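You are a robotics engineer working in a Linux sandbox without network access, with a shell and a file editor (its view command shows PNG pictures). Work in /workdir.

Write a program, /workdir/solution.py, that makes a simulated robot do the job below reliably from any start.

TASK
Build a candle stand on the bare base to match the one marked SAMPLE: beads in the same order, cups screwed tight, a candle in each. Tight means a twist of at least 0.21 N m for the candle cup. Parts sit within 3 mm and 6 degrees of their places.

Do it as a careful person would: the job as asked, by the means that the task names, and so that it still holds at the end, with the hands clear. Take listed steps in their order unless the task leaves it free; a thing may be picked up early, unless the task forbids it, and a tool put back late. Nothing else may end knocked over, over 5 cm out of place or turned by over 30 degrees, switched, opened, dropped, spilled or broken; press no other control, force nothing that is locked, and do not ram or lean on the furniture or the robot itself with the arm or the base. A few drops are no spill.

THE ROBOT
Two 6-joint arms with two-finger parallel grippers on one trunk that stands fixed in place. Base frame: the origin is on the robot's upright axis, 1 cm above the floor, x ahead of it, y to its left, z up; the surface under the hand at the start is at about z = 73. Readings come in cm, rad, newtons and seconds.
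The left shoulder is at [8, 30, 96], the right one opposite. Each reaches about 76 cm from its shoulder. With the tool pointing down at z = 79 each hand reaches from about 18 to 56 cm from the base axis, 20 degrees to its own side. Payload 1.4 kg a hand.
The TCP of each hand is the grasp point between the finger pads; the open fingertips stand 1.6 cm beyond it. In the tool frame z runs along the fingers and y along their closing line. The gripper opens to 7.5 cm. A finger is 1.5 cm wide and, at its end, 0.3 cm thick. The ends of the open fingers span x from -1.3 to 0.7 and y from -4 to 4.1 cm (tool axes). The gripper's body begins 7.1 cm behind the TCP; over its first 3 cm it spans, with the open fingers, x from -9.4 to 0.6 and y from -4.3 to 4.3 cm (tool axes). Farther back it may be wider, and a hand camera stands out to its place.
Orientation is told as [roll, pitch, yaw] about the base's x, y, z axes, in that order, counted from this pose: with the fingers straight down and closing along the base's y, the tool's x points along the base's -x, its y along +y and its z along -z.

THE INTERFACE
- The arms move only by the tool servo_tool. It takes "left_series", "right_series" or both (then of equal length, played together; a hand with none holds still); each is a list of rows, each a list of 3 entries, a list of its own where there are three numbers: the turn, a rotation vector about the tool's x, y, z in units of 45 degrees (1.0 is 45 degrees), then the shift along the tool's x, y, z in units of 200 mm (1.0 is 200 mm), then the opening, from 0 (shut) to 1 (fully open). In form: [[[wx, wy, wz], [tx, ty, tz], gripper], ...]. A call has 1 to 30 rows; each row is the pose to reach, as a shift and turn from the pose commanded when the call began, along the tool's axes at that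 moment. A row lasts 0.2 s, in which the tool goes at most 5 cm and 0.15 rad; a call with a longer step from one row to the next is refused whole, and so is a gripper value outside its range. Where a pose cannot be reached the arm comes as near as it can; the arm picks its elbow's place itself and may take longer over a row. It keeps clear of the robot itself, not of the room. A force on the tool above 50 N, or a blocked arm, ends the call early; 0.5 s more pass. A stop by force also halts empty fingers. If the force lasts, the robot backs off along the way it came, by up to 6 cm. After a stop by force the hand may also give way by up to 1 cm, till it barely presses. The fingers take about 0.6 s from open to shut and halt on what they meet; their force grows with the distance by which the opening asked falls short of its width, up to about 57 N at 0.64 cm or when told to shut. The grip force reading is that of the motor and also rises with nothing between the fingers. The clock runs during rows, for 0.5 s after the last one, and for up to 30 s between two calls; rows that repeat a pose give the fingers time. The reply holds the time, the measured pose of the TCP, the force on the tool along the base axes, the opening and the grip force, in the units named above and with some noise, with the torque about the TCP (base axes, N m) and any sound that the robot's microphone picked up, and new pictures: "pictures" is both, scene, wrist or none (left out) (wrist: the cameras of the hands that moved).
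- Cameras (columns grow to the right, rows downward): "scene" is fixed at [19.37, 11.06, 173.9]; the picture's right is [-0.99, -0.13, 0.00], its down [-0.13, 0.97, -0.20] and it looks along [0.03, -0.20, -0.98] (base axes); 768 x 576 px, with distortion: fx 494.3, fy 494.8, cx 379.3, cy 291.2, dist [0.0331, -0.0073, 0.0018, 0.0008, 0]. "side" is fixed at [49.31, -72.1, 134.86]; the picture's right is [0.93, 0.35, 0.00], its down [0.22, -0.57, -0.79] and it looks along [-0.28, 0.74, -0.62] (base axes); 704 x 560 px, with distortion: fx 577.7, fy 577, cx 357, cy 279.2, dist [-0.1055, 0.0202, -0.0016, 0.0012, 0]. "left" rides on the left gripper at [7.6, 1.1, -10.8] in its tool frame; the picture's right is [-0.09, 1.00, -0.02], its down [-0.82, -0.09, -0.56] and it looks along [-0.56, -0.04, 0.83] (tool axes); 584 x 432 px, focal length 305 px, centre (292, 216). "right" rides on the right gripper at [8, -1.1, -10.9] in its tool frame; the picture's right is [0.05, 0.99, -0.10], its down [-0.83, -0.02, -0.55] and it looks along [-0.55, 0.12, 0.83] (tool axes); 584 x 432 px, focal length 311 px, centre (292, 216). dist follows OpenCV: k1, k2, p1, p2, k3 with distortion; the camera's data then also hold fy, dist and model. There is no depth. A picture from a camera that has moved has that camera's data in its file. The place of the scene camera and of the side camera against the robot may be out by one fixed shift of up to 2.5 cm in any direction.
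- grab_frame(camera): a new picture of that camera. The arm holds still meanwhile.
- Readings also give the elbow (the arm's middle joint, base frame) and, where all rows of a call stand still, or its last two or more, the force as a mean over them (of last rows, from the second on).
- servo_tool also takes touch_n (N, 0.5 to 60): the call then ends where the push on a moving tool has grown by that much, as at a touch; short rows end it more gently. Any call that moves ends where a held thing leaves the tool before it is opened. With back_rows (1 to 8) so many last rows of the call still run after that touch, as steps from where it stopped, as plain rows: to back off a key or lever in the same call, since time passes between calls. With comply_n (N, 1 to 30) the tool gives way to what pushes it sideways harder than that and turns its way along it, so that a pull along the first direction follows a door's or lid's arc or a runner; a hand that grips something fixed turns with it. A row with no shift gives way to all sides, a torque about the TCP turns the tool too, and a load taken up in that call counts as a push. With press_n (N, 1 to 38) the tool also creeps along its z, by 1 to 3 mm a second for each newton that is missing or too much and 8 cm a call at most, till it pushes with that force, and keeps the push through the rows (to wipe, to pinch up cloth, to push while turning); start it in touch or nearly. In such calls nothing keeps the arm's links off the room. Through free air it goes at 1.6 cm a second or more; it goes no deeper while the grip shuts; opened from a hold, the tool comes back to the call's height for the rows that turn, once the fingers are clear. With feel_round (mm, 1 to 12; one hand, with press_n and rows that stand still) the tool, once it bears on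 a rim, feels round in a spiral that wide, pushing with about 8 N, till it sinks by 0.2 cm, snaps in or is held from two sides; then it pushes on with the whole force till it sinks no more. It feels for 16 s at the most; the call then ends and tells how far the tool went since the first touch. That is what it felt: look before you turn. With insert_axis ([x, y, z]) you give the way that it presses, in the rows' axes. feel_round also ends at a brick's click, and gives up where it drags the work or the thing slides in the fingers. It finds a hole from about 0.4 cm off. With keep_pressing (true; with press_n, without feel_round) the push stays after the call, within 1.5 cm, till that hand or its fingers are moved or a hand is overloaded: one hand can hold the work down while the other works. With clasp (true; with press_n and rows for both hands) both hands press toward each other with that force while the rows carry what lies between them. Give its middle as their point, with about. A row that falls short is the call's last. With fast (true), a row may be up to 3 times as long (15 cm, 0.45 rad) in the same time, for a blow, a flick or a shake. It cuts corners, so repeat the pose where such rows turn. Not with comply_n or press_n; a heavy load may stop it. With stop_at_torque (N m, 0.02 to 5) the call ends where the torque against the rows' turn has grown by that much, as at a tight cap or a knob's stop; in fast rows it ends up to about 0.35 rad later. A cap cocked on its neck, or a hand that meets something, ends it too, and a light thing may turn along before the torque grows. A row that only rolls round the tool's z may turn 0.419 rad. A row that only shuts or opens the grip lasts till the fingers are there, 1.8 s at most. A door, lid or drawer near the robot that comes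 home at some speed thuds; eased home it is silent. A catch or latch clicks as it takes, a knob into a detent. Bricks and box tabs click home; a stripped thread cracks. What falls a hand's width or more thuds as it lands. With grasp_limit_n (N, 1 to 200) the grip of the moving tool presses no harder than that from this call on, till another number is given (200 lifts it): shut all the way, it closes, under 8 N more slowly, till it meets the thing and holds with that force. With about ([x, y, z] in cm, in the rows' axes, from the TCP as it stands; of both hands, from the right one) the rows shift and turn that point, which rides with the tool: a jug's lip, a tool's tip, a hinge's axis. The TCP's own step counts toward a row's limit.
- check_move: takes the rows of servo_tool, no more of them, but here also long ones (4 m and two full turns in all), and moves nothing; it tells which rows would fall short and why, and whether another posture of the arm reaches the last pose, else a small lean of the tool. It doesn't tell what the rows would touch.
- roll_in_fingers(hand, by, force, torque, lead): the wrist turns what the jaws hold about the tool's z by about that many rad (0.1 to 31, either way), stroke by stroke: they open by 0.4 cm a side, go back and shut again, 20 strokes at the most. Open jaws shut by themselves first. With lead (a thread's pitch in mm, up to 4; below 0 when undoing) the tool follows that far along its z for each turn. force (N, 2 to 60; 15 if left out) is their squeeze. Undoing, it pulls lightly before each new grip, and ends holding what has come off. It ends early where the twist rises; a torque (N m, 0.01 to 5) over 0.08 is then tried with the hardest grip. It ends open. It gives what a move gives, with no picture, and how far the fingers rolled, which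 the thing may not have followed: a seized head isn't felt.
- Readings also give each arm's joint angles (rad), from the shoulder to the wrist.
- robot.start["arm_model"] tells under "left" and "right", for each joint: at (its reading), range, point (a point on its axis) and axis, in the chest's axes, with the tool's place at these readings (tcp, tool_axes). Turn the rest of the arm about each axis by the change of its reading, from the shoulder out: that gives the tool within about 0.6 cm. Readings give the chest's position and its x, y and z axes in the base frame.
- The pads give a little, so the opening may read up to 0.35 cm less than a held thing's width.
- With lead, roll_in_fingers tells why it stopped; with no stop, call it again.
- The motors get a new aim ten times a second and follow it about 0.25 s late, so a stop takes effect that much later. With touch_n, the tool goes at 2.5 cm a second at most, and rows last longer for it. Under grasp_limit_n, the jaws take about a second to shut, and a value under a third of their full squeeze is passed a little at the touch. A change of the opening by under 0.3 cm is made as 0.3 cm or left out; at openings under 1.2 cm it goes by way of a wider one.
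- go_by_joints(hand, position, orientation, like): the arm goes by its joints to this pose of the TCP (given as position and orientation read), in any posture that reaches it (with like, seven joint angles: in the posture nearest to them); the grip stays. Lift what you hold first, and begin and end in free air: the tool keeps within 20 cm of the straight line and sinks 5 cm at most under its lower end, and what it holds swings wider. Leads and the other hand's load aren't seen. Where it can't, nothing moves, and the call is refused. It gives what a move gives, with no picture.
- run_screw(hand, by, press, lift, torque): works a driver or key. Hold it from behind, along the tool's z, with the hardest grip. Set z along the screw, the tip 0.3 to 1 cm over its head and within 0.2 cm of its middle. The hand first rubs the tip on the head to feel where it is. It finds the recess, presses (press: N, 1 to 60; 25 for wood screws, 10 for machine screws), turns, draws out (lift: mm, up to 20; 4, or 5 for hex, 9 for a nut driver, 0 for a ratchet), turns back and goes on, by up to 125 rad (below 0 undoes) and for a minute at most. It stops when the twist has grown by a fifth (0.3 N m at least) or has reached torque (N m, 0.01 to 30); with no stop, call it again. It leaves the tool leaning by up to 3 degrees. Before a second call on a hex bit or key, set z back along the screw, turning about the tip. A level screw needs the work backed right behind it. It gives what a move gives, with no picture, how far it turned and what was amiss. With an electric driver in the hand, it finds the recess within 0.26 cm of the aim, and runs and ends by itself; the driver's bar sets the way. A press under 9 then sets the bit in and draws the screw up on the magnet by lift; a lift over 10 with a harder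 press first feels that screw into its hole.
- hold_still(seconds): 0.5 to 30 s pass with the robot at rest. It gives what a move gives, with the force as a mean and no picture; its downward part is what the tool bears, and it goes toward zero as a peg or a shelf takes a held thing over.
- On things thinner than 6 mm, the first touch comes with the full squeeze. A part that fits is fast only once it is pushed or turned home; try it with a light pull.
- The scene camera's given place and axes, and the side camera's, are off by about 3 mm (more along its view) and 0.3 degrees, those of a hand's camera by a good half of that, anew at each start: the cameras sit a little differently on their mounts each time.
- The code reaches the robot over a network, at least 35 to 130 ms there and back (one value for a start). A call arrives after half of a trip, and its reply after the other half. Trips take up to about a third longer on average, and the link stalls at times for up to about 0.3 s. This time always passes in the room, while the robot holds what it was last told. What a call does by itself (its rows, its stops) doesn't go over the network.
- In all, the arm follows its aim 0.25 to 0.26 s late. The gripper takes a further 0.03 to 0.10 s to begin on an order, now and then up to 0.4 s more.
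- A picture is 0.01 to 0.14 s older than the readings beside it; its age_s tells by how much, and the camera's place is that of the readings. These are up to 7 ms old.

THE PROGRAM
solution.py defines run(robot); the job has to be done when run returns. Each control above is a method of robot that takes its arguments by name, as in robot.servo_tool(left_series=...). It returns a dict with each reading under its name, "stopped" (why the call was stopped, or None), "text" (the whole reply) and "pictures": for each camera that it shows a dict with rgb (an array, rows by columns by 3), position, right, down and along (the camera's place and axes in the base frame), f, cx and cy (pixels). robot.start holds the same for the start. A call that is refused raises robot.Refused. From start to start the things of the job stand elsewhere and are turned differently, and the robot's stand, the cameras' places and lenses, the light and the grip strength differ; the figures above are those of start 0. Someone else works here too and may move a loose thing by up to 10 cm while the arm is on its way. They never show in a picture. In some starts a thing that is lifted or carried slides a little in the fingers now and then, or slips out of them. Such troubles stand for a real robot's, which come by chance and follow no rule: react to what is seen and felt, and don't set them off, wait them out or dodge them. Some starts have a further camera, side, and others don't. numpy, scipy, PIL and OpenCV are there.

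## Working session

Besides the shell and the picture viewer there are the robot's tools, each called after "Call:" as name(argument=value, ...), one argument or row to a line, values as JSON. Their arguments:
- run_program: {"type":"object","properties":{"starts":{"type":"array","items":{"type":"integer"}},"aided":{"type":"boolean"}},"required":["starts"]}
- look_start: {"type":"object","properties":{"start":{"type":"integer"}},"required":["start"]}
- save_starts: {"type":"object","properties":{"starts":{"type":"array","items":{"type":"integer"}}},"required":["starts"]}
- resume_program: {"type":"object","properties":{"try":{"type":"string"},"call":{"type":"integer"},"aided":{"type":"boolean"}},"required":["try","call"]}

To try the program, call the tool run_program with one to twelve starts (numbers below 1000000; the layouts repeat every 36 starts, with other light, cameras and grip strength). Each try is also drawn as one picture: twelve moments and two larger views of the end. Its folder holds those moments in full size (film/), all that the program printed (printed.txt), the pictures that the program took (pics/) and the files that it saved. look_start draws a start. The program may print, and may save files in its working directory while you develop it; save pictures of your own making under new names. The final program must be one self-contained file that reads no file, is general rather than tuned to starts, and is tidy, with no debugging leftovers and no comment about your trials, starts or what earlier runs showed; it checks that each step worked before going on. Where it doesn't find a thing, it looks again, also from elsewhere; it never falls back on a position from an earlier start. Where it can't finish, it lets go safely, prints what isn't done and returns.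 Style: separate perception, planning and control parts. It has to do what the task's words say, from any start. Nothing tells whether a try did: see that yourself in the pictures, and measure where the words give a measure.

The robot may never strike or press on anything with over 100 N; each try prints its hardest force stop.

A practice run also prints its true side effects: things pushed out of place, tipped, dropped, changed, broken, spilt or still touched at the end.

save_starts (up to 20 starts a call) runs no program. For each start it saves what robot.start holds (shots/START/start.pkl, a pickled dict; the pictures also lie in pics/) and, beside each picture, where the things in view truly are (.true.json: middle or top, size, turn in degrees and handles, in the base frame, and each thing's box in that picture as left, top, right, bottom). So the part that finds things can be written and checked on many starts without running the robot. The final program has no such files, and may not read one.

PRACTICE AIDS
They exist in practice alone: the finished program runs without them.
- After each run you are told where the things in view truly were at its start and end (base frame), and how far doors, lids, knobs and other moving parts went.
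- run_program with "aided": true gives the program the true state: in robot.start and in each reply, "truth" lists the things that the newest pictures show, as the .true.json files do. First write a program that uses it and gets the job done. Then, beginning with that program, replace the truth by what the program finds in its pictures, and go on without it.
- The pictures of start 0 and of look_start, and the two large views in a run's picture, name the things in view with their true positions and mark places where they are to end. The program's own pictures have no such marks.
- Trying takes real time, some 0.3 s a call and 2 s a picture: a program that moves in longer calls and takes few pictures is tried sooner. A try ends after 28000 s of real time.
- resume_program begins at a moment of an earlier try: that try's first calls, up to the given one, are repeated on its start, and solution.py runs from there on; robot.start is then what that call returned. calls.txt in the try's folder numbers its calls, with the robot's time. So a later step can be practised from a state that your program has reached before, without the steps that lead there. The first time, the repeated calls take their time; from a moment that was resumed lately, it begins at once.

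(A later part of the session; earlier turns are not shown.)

```bash
cd /workdir && cat src/e_planning.py
```

```text
# ======================================================================================
# Planning
# ======================================================================================

BUILD_REACH = 47.0  # how far from its shoulder a hand takes a part with the fingers straight down
ROD_REACH = (46.0, 43.0, 46.0)  # the same for the work on each rod
NEAREST = 17.0
LONGEST_PASS = 6.6  # how far a bead can be led down a rod before the rod's tip nears the gripper's body

# height of the grip on the part, and how far beyond the TCP that point lies between the pads
GRIP_POINTS = {"crystal": (1.06, 0.75), "pearl": (1.06, 0.75), "metal": (1.06, 0.75),
               "cup": (1.8, 0.35), "candle": (4.5, 0.4), "base": (ROD_TIPS[1] - 2.2, 0.4)}
SQUEEZES = {"crystal": 25, "pearl": 25, "metal": 25, "cup": 30, "candle": 30}  # N


@functools.lru_cache(maxsize=8)
def finger_balls(opening):
    """Points (x, y, z, radius 0) on the fingers, in the tool frame."""
    profile = ((1.6, -0.6), (0.6, -1.2), (-0.4, -2.0), (-1.5, -3.0), (-2.6, -4.0), (-4.3, -6.5), (-5.4, -10.0))
    return np.array([(x, side * (opening / 2 + y), z, 0.0) for z, back in profile
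                     for x in np.linspace(back, 0.55, int(2.6 - 0.7 * back))
                     for y in (0.0, 0.3 + 0.38 * (1.6 - z)) for side in (-1, 1)])


def body_balls(mount):
    """Balls (x, y, z, radius) round the gripper's body, its camera and the wrist, in the tool frame."""
    balls = [(x, y, -7.6, 2.0) for x in (-0.8, -3.2, -5.6, -8.0) for y in (-3.4, 0.0, 3.4)]
    balls += [(-9.4, y, -6.0, 0.9) for y in (-3.4, 3.4)]
    balls += [(-4.4, 0.0, z, 3.6) for z in (-11.0, -14.0, -17.0)] + [(x, 0.0, -12.4, 1.0) for x in (1.0, 3.0, 5.0)]
    return np.array(balls + [np.r_[mount.to_world([x, 0.0, -1.2]), 1.55] for x in (-0.9, 0.9)])


def load_balls(kind, scale):
    """Balls round a carried thing, in its own frame."""
    if kind == "base":
        return scale * np.array([(x, y, 0.8, 0.8) for x in np.linspace(-11, 11, 12) for y in np.linspace(-3.3, 3.3, 4)])
    shape = SHAPES[kind]
    rim = shape.radius * heading(np.arange(8) * np.pi / 4)
    return scale * np.array([(x, y, z, 0.0) for x, y, _ in rim for z in (0.0, shape.height)])


def gap_to_posts(balls, posts):
    """The least distance between any ball and any post."""
    near = np.all((posts[:, :2] > balls[:, :2].min(0) - 9) & (posts[:, :2] < balls[:, :2].max(0) + 9), axis=1)
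    if not near.any():
        return 9.0
    beside = cdist(balls[:, :2], posts[near, :2]) - posts[near, 2]
    above = balls[:, 2:3] - posts[near, 3]
    gaps = np.hypot(np.maximum(beside, 0), np.maximum(above, 0)) + np.minimum(np.maximum(beside, above), 0)
    return np.min(gaps - balls[:, 3:])


@dataclass
class Load:
    """What a hand holds, and its pose in the tool frame."""
    kind: str
    pose: Pose

    def laid(self, scale):
        """A stand-in for the load that stands upright just when the load lies on its side."""
        lie = Lying(SHAPES[self.kind], 0.0).pose
        return Load(self.kind, self.pose @ Pose(lie.R, scale * lie.p).inverse())


class ArmPlanner:
    """Chooses poses and routes for one arm. Poses are true ones unless they are called told."""

    def __init__(self, hand, scene, mount):
        self.hand, self.scene = hand, scene
        self.chain = scene.calibration.chains[hand]
        self.body, self.eye = body_balls(mount), mount.p
        self.outward = 1 if hand == "left" else -1
        self.rest = self.polar(30, 24, 99)

    def told(self, pose):
        return self.scene.calibration.told_pose(self.hand, pose)

    def distance(self, points):
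        return norm(np.asarray(points)[..., :2] - self.chain.shoulder[:2])

    def azimuth(self, point):
        return bearing(np.asarray(point)[:2] - self.chain.shoulder[:2])

    def polar(self, azimuth, distance, height, lean=0, yaw=0):
        """A pose told from the shoulder; its angles are degrees away from the other arm."""
        azimuth, yaw = self.outward * DEG * np.array([azimuth, azimuth + yaw])
        place = self.chain.shoulder * [1, 1, 0] + distance * heading(azimuth) + height * UP
        return Pose(attitude(yaw, lean * DEG, azimuth), place)

    def reaches(self, pose, rise=0.0, slack=0.7):
        """Whether the arm gets to the pose, and to that much above it, with some reach to spare."""
        if self.chain.inverse(pose)[1] < -2.5:
            return False
        told = self.told(pose)
        return (self.chain.reaches(told, slack) and self.chain.reaches(told.shifted(rise * UP), 0.7 * slack)
                and self.gap_to_trunk(told) > 0.8 and self.sees_past_shelf(pose))

    def gap_to_trunk(self, told):
        """How far the hand stays from the arm's own foot and from the shelf that it stands on."""
        balls = np.vstack([self.body, finger_balls(6.0)])
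        points = told.to_world(balls[:, :3])
        shelf = np.max((points - self.chain.shelf)[:, ::2], axis=1)
        return np.min(np.minimum(shelf, self.distance(points) - 7.0) - balls[:, 3])

    def sees_past_shelf(self, pose):
        """Whether the hand's camera has the fingertips in view at this pose."""
        eye, tips = pose.to_world([self.eye, [2.0, 0.0, 1.6]]) - self.chain.shelf
        return tips[2] > 0 or eye[0] * tips[2] < tips[0] * eye[2] or eye[0] > 0

    def drawn_in(self, pose, slack=0.7, margin=0.06):
        """The pose, brought toward the shoulder as far as the arm needs."""
        inward = -heading(self.azimuth(pose.p))
        for pull in np.arange(0, 15, 0.25):
            if self.chain.reaches(pose.shifted(pull * inward), slack, margin):
                return pose.shifted(pull * inward)
        return self.chain.forward(self.chain.within_limits(self.chain.inverse(pose)[0], margin + 0.02))[0]

    def hover(self, grasp, rise):
        """A pose that far above a grasp. Near the end of its reach the hand leans out to get there."""
        axis = heading(self.azimuth(grasp.p) - np.pi / 2)
        for lean in range(0, 19, 2):
            pose = Pose(turn(lean * DEG * axis) @ grasp.R, grasp.p + rise * UP)
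            if self.chain.reaches(self.told(pose), 0.5, 0.06):
                return pose
        return self.drawn_in(pose)

    def swing(self, start, goal, step=3.5):
        """Poses, a row apart, along an arc about the shoulder."""
        axis = self.chain.shoulder * [1, 1, 0]
        ends = []
        for pose in (start, goal):
            back = turn(-self.azimuth(pose.p) * UP)
            ends.append(np.r_[self.azimuth(pose.p), turn_vector(back @ pose.R @ TOOL_DOWN), back @ (pose.p - axis)])
        change = ends[1] - ends[0]
        length = np.hypot(change[0] * max(ends[0][4], ends[1][4]), norm(change[4:]))
        count = int(max(length / step, (abs(change[0]) + norm(change[1:4])) / 0.125)) + 1
        return [Pose(turn(v[0] * UP), axis) @ Pose(turn(v[1:4]) @ TOOL_DOWN, v[4:])
                for v in np.linspace(*ends, count + 1)[1:]]

    def clearance(self, poses, opening, posts, load=None):
        """The least room that the arm and its load have at these poses."""
        on_tool = [self.body, finger_balls(opening)]
        if load:
            balls = load_balls(load.kind, self.scene.scale)
            on_tool.append(np.c_[load.pose.to_world(balls[:, :3]), balls[:, 3]])
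        on_tool, least = np.vstack(on_tool), 9.0
        for pose in poses:
            joints = self.chain.forward(self.chain.inverse(pose)[0])[2]
            links = np.vstack([np.linspace(joints[2], joints[3], 7), joints[4]])
            balls = np.vstack([np.c_[pose.to_world(on_tool[:, :3]), on_tool[:, 3]], np.c_[links, np.full(8, 4.0)]])
            over_table = np.min((balls[:, 2] - balls[:, 3])[:len(self.body)]) - self.scene.table
            least = min(least, gap_to_posts(balls, posts), over_table + 0.4)
        return least

    def route(self, start, goal, opening, load=None):
        """The two ends of the lowest swing from over the start to over the goal that is clear."""
        posts, rated = self.scene.posts(), []
        for height in np.arange(min(start.p[2], goal.p[2], self.scene.table + 27), self.scene.table + 28, 1.5):
            ends = [self.drawn_in(pose.shifted(max(height - pose.p[2], 0) * UP)) for pose in (start, goal)]
            rated.append((self.clearance([ends[0]] + self.swing(*ends, step=2.0), opening, posts, load), ends))
            if rated[-1][0] > 1.8:
                break
        return max(rated, key=lambda pair: pair[0])[1]

    def outlook(self, point, height=20.0):
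        """A pose from which the camera has a point of the table well in view."""
        azimuth = self.azimuth(point)
        for lean, short in ((0, 5), (0, 9), (10, 12), (18, 16), (18, 22), (18, 30)):
            distance = max(self.distance(point) - short, 20)
            pose = self.polar(self.outward * azimuth / DEG, distance, self.scene.table + height, lean)
            if self.reaches(pose, rise=1.0):
                break
        return pose

    def grip_pose(self, kind, foot, yaw, lean, stretch=0.0):
        """With stretch (0 to 1), the grip moves out to the very ends of the fingers."""
        height, depth = GRIP_POINTS[kind]
        if stretch:
            depth += stretch * (1.4 + 0.35 * SHAPES[kind].radius - depth)
        axes = attitude(yaw, lean)
        return Pose(axes, foot + self.scene.scale * height * UP - axes @ [-0.1, 0.0, depth])

    def grasps(self, kind, foot, opening, posts, leans, stretch=0.0):
        """Poses from which an upright thing can be taken, the best first."""
        rated = []
        for lean in leans:
            for yaw in np.arange(-105, 106, 15) if lean < 15 else np.arange(-50, 51, 10):
                pose = self.grip_pose(kind, foot, self.azimuth(foot) + yaw * DEG, lean * DEG, stretch)
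                if self.reaches(pose, 2.0, 0.25 if stretch else 0.7):
                    room = self.clearance([pose, pose.shifted(2.5 * UP)], opening, posts)
                    if room > 0.25:
                        hidden = sum(not in_plain_sight(pose.to_world(self.eye) + rise * UP, foot, GRIP_POINTS[kind][0], posts)
                                     for rise in (0, 7))
                        rated.append((abs(lean) / 10 + abs(yaw) / 100 + hidden - 3 * min(room, 1.2), room, pose))
            if any(room > 0.9 for _, room, _ in rated):
                break
        return [pose for _, _, pose in sorted(rated, key=lambda entry: entry[0])]

    def lying_grasps(self, part, posts, righting):
        """Poses from which a lying part can be taken across its axis, the best first.

        For righting it, the hand leans so far one way that a quarter turn leaves it leaning the other.
        """
        scene, (height, depth) = self.scene, GRIP_POINTS[part.kind]
        point = scene.pose_of(part).to_world(scene.scale * height * UP)
        point[2] = max(point[2], scene.table + 1.35)
        opening, rated = opening_for(part.kind, scene.scale), []
        if righting:
            choices = [(0, -lean) for lean in (35, 31, 27, 23)] + [(180, lean) for lean in (55, 51, 47, 43)]
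        else:
            slants = (0, 25, -25) if part.kind in BEAD_TINTS else (0,)
            choices = [(end + slant, lean) for lean in (0, 15, 30, 45) for slant in slants for end in (0, 180)]
        for yaw, lean in choices:
            axes = attitude(part.spot.yaw + yaw * DEG, lean * DEG)
            pose = Pose(axes, point - axes @ [-0.1, 0.0, max(depth, 0.55)])
            if self.reaches(pose, 2.0) and (room := self.clearance([pose, pose.shifted(2.5 * UP)], opening, posts)) > 0.3:
                rated.append((len(rated) / 10 - min(room, 0.8), pose))
        return [pose for _, pose in sorted(rated, key=lambda pair: pair[0])]

    def placings(self, load, foot, yaws):
        """Tool poses, by the yaw from the azimuth in degrees, that stand the load upright on foot.

        The load is tipped where the hand would otherwise come lower than its foot.
        """
        heights = load.pose.to_local(self.body[:, :3])[:, 2] - self.body[:, 3]
        tip = np.clip(-heights.min() / 12, 0.0, 1.0)
        up = turn([0.0, -np.sign(self.body[np.argmin(heights), 0]) * np.arcsin(tip), 0.0]) @ load.pose.R[:, 2]
        foot = foot + 0.8 * tip * SHAPES[load.kind].radius * UP
        ahead = unit(np.cross([0.0, 1.0, 0.0], up))
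        level = np.array([ahead, np.cross(up, ahead), up])
        axes = {yaw: turn((self.azimuth(foot) + yaw * DEG) * UP) @ level for yaw in yaws}
        return {yaw: Pose(R, foot - R @ load.pose.p) for yaw, R in axes.items()}

    def placing(self, load, foot, opening, posts, rise=2.0):
        """The best tool pose that stands the load upright on foot, or None."""
        rated = [(min(self.clearance([pose, pose.shifted(rise * UP)], opening, posts), 1.8) - abs(yaw) / 200, pose)
                 for yaw, pose in self.placings(load, foot, np.arange(-105, 106, 15)).items()
                 if self.reaches(pose, rise)]
        room, pose = max(rated, key=lambda pair: pair[0], default=(0, None))
        return pose if room > 0.1 else None

    def _room_on_rod(self, load, rod, yaws):
        """The hand's room at each yaw while it sets the load on a rod; below 0 if out of reach."""
        scene = self.scene
        level = ROD_BEADS[rod] if load.kind == "cup" else len(scene.stacks[rod])
        mouth, seat = scene.on_stand(scene.base, [mouth_of(rod, level), seat_of(rod, level)])
        way, posts = min(mouth[2] - seat[2], LONGEST_PASS), scene.posts([rod])
        posts = posts[posts[:, 3] > scene.table + 1.1 * PLATE[2]]
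        opening, rooms = opening_for(load.kind, scene.scale), []
        for pose in self.placings(load, mouth, yaws).values():
            q = self.chain.inverse(self.told(pose))[0]
            lowest = self.chain.forward(q + 38 * self.chain.give(q))[0] if load.kind == "cup" else pose.shifted(-way * UP)
            within = self.reaches(pose, 0.5 if load.kind == "cup" else 2.5, 0.4) and self.gap_to_trunk(lowest) > 1.0
            rooms.append(self.clearance([pose, pose.shifted(-way * UP)], opening, posts) if within else -9.0)
        return np.array(rooms)

    def stacking_yaw(self, load, rod):
        yaws = np.arange(-90, 91, 15)
        return yaws[np.argmax(np.minimum(self._room_on_rod(load, rod, yaws), 2.0) - np.abs(yaws) / 100)]

    def stroke_range(self, load, rod):
        """The first and last yaw of the longest turn that the hand can give a cup."""
        yaws = np.arange(100, -101, -10)
        runs = ndimage.label(self._room_on_rod(load, rod, yaws) > 1.0)[0]
        longest = yaws[runs == 1 + np.argmax(np.bincount(runs, minlength=2)[1:])]
        return (longest[0], longest[-1]) if len(longest) > 4 else None


def opening_for(kind, scale):
    """The opening at which the fingers pass round a thing."""
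    return 3.0 if kind == "base" else 2 * scale * SHAPES[kind].radius + 1.9


def plan_grasp(planner, part, leans=(0,), stretch=0.0):
    scene = planner.scene
    if part.lying:
        return None
    return next(iter(planner.grasps(part.kind, scene.foot(part.spot), opening_for(part.kind, scene.scale),
                                    scene.posts([part]), leans, stretch)), None)


def free_places(builder, helper, part, keep_off=None):
    """Points on the bare table where the builder can take a part from above, the best first."""
    scene = builder.scene
    cells, room = scene.map.cells[::4, ::4].reshape(-1, 2), scene.room[::4, ::4].ravel()
    usable = (room > 3.0) & (builder.distance(cells) < BUILD_REACH - 1.5) & (builder.distance(cells) > NEAREST)
    usable &= cells[:, 0] > builder.chain.shelf[0] + 6.5
    if keep_off:
        usable &= plate_distance(keep_off, cells) > 4.5
    cells, posts = cells[usable], scene.posts([part])
    space = np.min(cdist(cells, posts[:, :2]) - posts[:, 2] - 0.15 * (posts[:, 3] - scene.table), axis=1)
    cost = (norm(cells - part.spot.xy) + 1.5 * np.maximum(helper.distance(cells) - 50, 0)
            - 8 * np.minimum(space, 5.0) - 3 * np.minimum(room[usable], 6.0))
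    order = np.argsort(cost)
    return [np.r_[xy, scene.table] for xy in cells[order][space[order] > 2.8]]


def ways_to_take(helpers, part, posts):
    """Yields (helper, grasp, the part as it is taken, whether it is to be laid down), the best first."""
    if not part.lying:
        leans = (0, 10, -12, -25, 20, 28, 35, 42, 48, 52, 55, 57, 59)
        for stretch, helper, first in itertools.product((0.0, 0.25, 0.5, 0.75, 1.0), helpers, (0, 4, 6)):
            if grasp := plan_grasp(helper, part, leans[first:], stretch):
                yield helper, grasp, part, False
        return
    ends = (0.0, np.pi) if part.kind in BEAD_TINTS else (0.0,)
    for righting, helper, end in itertools.product((True, False), helpers, ends):
        same = replace(part, spot=Spot(part.spot.xy, part.spot.yaw + end))
        for grasp in helper.lying_grasps(same, posts, righting)[:3]:
            yield helper, grasp, same, not righting


@dataclass
class Fetch:
    """How a part is moved: the yaw is the one that it is taken by; it may be laid on its place."""
    hand: str
    grasp: Pose
    yaw: float
    place: np.ndarray
    lying: bool


def plan_fetch(planners, builder, part, keep_off=None):
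    """How to stand a part where the builder can take it from above, or None.

    A lying part that can't be righted where it is gets laid where it can.
    """
    scene = builder.scene
    opening, posts = opening_for(part.kind, scene.scale), scene.posts([part])
    helpers = sorted(planners.values(), key=lambda each: each.distance(part.spot.xy) - 4 * (each is builder))

    def serves(rest, lying):
        if not lying:
            return builder.grasps(part.kind, rest.p, opening, posts, [0])
        laid = Part(part.kind, Spot(rest.p[:2], bearing(rest.R[:, 0])), True)
        return any(len(helper.lying_grasps(laid, posts + [0, 0, 1, 0], True)) > 2 for helper in helpers)

    for helper, grasp, taken, lying in ways_to_take(helpers, part, posts):
        load = Load(part.kind, grasp.inverse() @ scene.pose_of(taken))
        load = load.laid(scene.scale) if lying else load
        within = (place for place in free_places(builder, helper, part, keep_off)
                  if any(map(helper.chain.reaches, helper.placings(load, place, (0, 60, -60)).values())))
        for place in itertools.islice(within, 0, 450, 3):
            placing = helper.placing(load, place, opening, posts + [0, 0, taken.shape.radius * lying, 0])
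            if placing and serves(placing @ load.pose, lying):
                return Fetch(helper.hand, grasp, taken.spot.yaw, place, lying)
    return None


def rods_in_reach(planner, spot, spare=0.0):
    distances = planner.distance(planner.scene.on_stand(spot, ROD_FEET))
    return np.all((distances < np.array(ROD_REACH) - spare) & (distances > NEAREST + 4 + spare))


def base_sites(planners):
    """(builder, spot) for the places at which the base can be worked on, the best first."""
    scene = planners["left"].scene
    rim = plate_outline().points[::4, :2]
    parts = np.array([part.spot.xy for part in scene.parts]).reshape(-1, 2)
    cells, rated = scene.map.cells[::4, ::4].reshape(-1, 2), []
    posts = scene.posts([scene.base])
    tall = posts[posts[:, 3] > scene.table + 9]

    def elbow_room(spot):
        return np.min(cdist(scene.on_stand(spot, ROD_FEET)[:, :2], tall[:, :2]) - tall[:, 2])

    for planner in planners.values():
        fetching = 1.5 * np.sum(planner.distance(parts) > BUILD_REACH)
        if rods_in_reach(planner, scene.base) and elbow_room(scene.base) > 7:
            rated.append((fetching - 100, planner, scene.base))
        for swing, xy in itertools.product(np.arange(-70, 71, 10), cells[np.abs(planner.distance(cells) - 34) < 8]):
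            spot = Spot(xy, scene.base.yaw + swing * DEG)
            if not rods_in_reach(planner, spot, 1.5):
                continue
            room = scene.map.at(scene.room, xy + rim @ turn(spot.yaw * UP)[:2, :2].T).min()
            if room > 0.6 and elbow_room(spot) > 9:
                gaps = plate_distance(spot, parts)
                crowding = 25 * np.sum(gaps < 3.3) + 2 * np.sum(np.clip(5.5 - gaps, 0, 2.2))
                rated.append((fetching + crowding + 0.5 * norm(xy - scene.base.xy) + abs(swing) / 10
                              - 4 * min(room, 3), planner, spot))
    return [entry[1:] for entry in sorted(rated, key=lambda entry: entry[0])]


def plan_base_move(planners, site):
    """(hand, grasp on the middle rod) from which a hand can set the base on the site, or None."""
    scene = planners["left"].scene
    start, end = scene.calibration.frame(scene.base), scene.calibration.frame(site)
    for lean, planner in itertools.product((0, 10, 20, 28, 35, 42, 48), planners.values()):
        for grasp in planner.grasps("base", start.p, opening_for("base", 1), scene.posts([1]), [lean]):
            if planner.reaches(end @ start.inverse() @ grasp, rise=4.0):
                return planner.hand, grasp
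    return None
```

View /workdir/view/a.png

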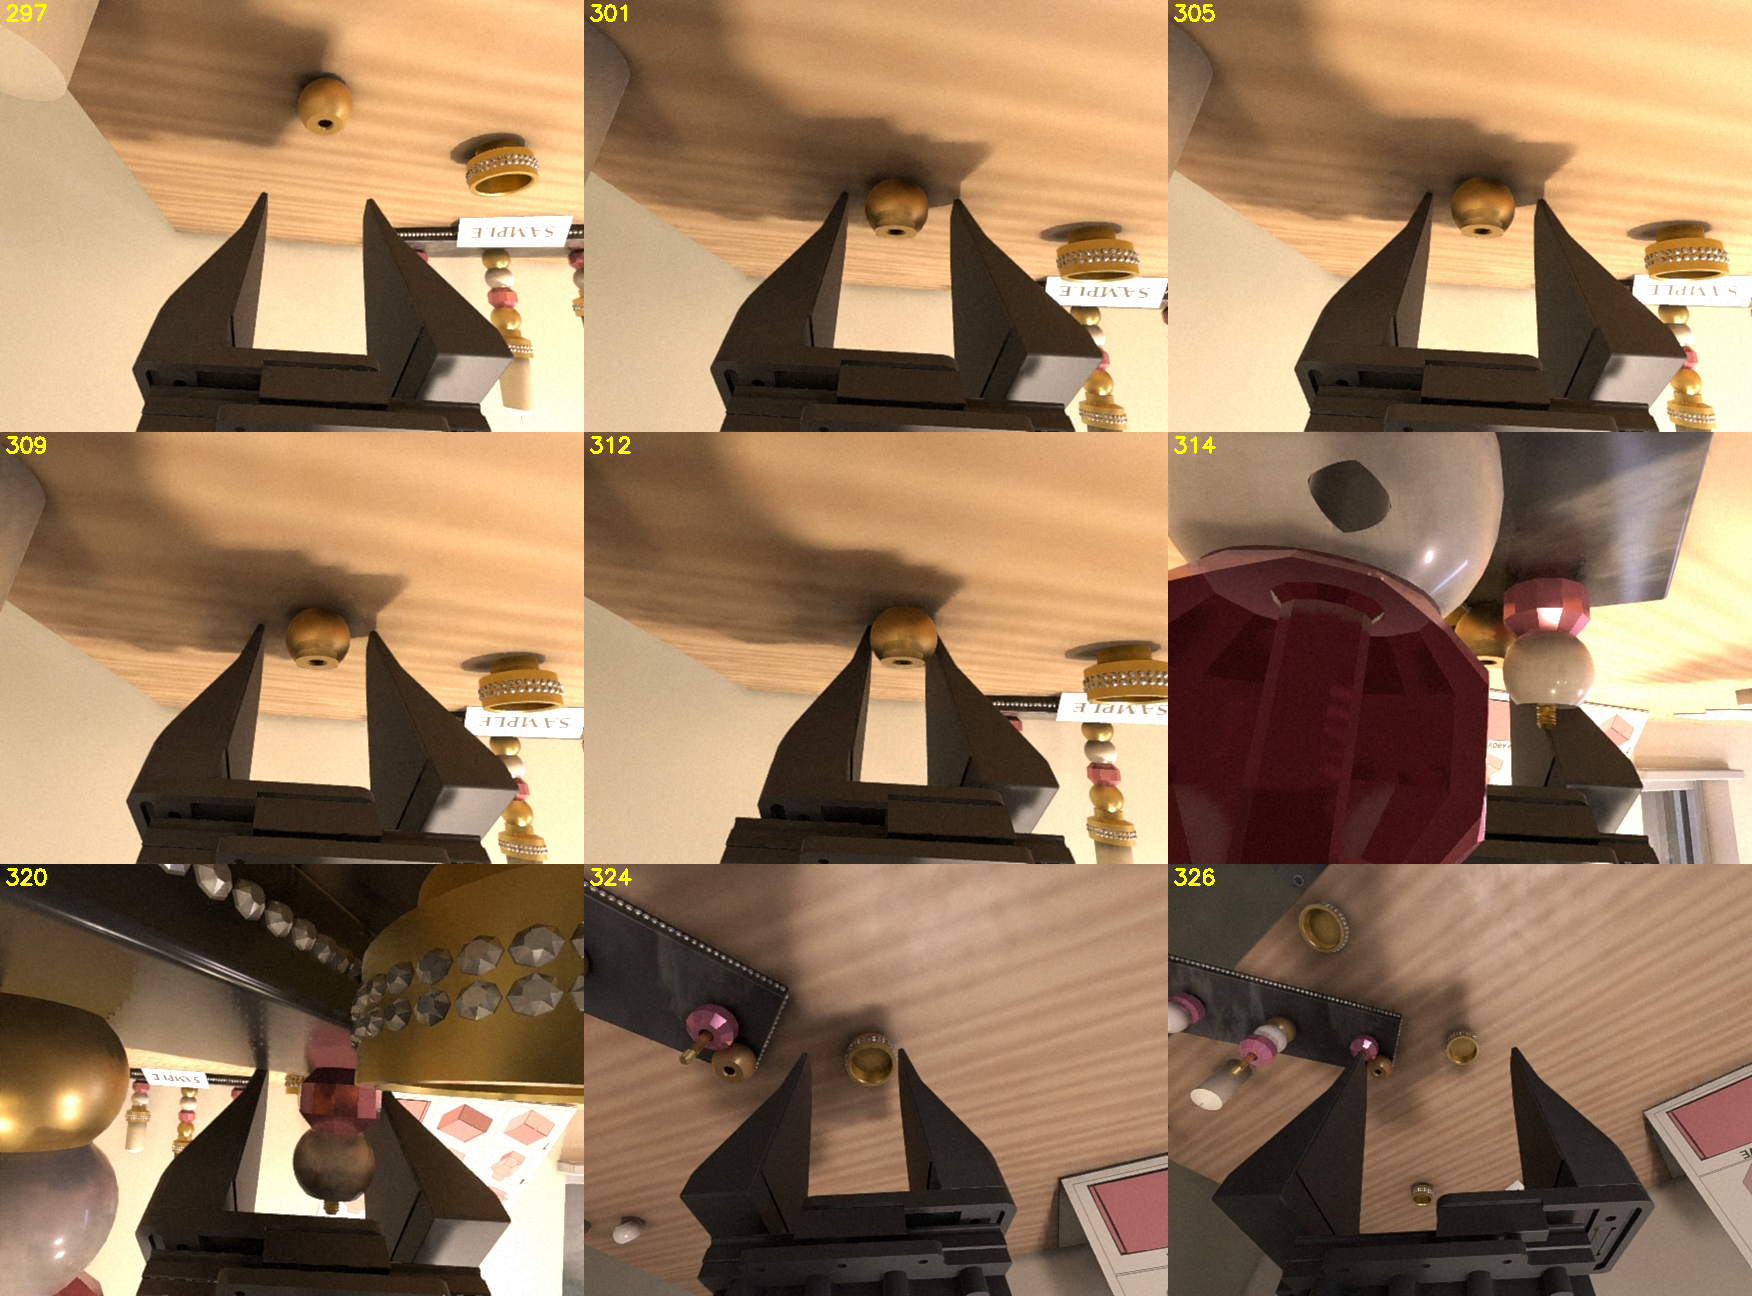

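```bash
cd /workdir && cat dev/live.py; cat src/f_motion.py
```

```text
import sys; sys.path.insert(0,'/workdir/dev')
from harness import *
S=load('built.py')
from S import *
View.__getstate__=lambda s:{k:v for k,v in s.__dict__.items() if k not in('rgb','clear')}
def job_for(r):
    '''a fresh job, or the checkpoint named in /workdir/dev/resume.txt'''
    if not r.start['t']: return Job(r)
    run,n,*more=[l for l in open('/workdir/dev/resume.txt') if 'start%d '%startno() in l][-1].split(); j=pickle.load(open('/workdir/runs/%s/ck%s.pkl'%(run,n),'rb')); j.body.robot=r; r.n=int(n)
    j.troubles=(Setback,r.Refused)
    for p in j.planners.values(): p.rest=p.polar(30,24,99)
    if not more: j.survey=lambda:j.__dict__.pop('survey')
    return j
def main(robot,body=None):
    r=Rec(robot); vf=open('views.pkl','wb'); prev={}
    def probe(what,*a):
        if what=='look':
            arm,v,scores=a; sc=arm.scene
            low=['%s%s %.2f'%(p.kind[:3],np.round(p.spot.xy).astype(int),s) for p,s in scores.items() if p is not sc.base and s is not None and s<.3]
            b=scores.get(sc.base)
            P('   look #%d'%r.n,'base',b if b is None else '%.2f'%b,'n',sum(s is not None for s in scores.values()),'play',v.true_tool.p-sc.calibration.true_pose(arm.hand,v.tool).p,'tb %.2f sc %.3f'%(sc.table,sc.scale),*low)
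            pickle.dump(dict(n=r.n,hand=arm.hand,pose=v.pose,true_tool=v.true_tool,load=arm.load,table=sc.table,scale=sc.scale,base=sc.base,sample=sc.sample,stacks=sc.stacks,parts=sc.parts,fn=[f.name for f in traceback.extract_stack()[-5:-1]]),vf); vf.flush()
        if what=='cup':
            w=a[1]; h=w.arm.hand; T=r.last.get('truth') or []; T=T['things'] if isinstance(T,dict) else T
            c=min([t for t in T if 'cup' in t['name']],key=lambda t:norm(w.arm.pose.p-t['centre']),default=None); b=[t for t in T if 'bare' in t['name']]
            P('   cup #%d'%r.n,a[0],'%.0f d %.1f dz %.2f'%(w.angle/DEG,w.depth,w.arm.pose.p[2]-w.start.p[2]),r.last[h+'_force'],r.last[h+'_wrist_torque'][2],*(['T',c['centre'][2],c['yaw'],c['tilt']] if c else []),*([b[0]['centre'][:2],b[0]['yaw'],b[0]['tilt']] if b else []))
        if what=='step':
            j=a[0]; j.body.robot=None; j.troubles=None; rd=j.body.reading; j.body.reading={k:v for k,v in rd.items() if k!='pictures'}
            pickle.dump(j,open('ck%d.pkl'%r.n,'wb')); j.body.robot=r; j.troubles=(Setback,r.Refused); P('step #%d'%r.n)
        if what=='survey':
            j=a[0]; sc=j.scene
            P('SURVEY #%d'%r.n,len(sc.parts),' '.join('%s%.2f'%(p.kind[:2],p.score)+(' <%d %s>'%(p.spot.yaw/DEG,p.spot.xy) if p.lying else '') for p in sc.parts),'/'.join(''.join((k or '?')[0] for k in w) for w in j.wanted),'tb %.2f sc %.3f'%(sc.table,sc.scale))
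    S.probe=probe; t=time.time()
    try: (body or (lambda r:job_for(r).run()))(r)
    except Exception: P(traceback.format_exc()[-1500:])
    P('END calls %d t %.0f real %.0f'%(r.n,r.last['t'],time.time()-t))
# ======================================================================================
# Control
# ======================================================================================


class Body:
    """The robot's controls and its latest readings. Poses are as the motors tell them."""

    MOST_ROWS = 30
    SHORTFALL = re.compile(r"row (\d+): [^:]*short by ([\d.]+) cm and ([\d.]+) rad")

    def __init__(self, robot):
        self.robot = robot
        self.reading = dict(robot.start)
        chest = Pose(np.array(self.reading["chest axes"]).T, np.array(self.reading["chest position"]))
        self.chains = {hand: Chain(robot.start["arm_model"][hand], chest) for hand in HANDS}
        self.command = {hand: self.pose(hand) for hand in HANDS}
        self.opening = {hand: self.width(hand) for hand in HANDS}
        self.mounts = {hand: self.pose(hand).inverse() @ camera_pose(robot.start["pictures"][hand])
                       for hand in HANDS}

    def pose(self, hand):
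        axes = Rotation.from_euler("xyz", self.reading[f"{hand}_orientation"]).as_matrix()
        return Pose(axes @ TOOL_DOWN, np.array(self.reading[f"{hand}_position"], float))

    def joints(self, hand):
        return np.array(self.reading[f"{hand}_joint angles"])[JOINTS]

    def width(self, hand):
        return self.reading[f"{hand}_grip_width"]

    def push(self, hand):
        """Upward force on the tool."""
        return self.reading[f"{hand}_force"][2]

    def twist(self, hand):
        """Torque on the tool about the vertical."""
        return self.reading[f"{hand}_wrist_torque"][2]

    def follow(self, hand, poses, opening=None, **options):
        """Commands one pose each 0.2 s. Returns why the robot stopped early, or None."""
        if opening is not None:
            self.opening[hand] = opening
        jaws = float(np.clip(self.opening[hand] / FULL_OPENING, 0, 1))
        for first in range(0, len(poses), self.MOST_ROWS):
            batch = poses[first:first + self.MOST_ROWS]
            steps = [self.command[hand].inverse() @ pose for pose in batch]
            rows = [[(turn_vector(step.R) / (45 * DEG)).tolist(), (step.p / 20).tolist(), jaws]
                    for step in steps]
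            reply = self.robot.servo_tool(**{f"{hand}_series": rows}, **options)
            self.reading.update(reply)
            if reply["stopped"]:
                self.command[hand] = self.pose(hand)
                return reply["stopped"]
            if shortfalls := self.SHORTFALL.findall(reply["text"]):
                row, *short = map(float, shortfalls[-1])
                asked, reached = batch[int(row) - 1], self.pose(hand)
                shares = np.minimum(short / np.maximum(asked.gap(reached), 1e-6), 1)
                self.command[hand] = Pose(asked.toward(reached, shares[1]).R, asked.toward(reached, shares[0]).p)
                return "it fell short"
            self.command[hand] = batch[-1]
        return None

    def go_by_joints(self, hand, pose):
        angles = Rotation.from_matrix(pose.R @ TOOL_DOWN).as_euler("xyz")
        like = np.insert(self.chains[hand].inverse(pose)[0], 2, 0.0)
        reply = self.robot.go_by_joints(hand=hand, position=pose.p.tolist(), orientation=angles.tolist(),
                                        like=like.tolist())
        self.reading.update(reply)
        self.command[hand] = self.pose(hand) if reply["stopped"] else pose

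    def picture(self, hand):
        return self.robot.grab_frame(camera=hand)["pictures"][hand]
```

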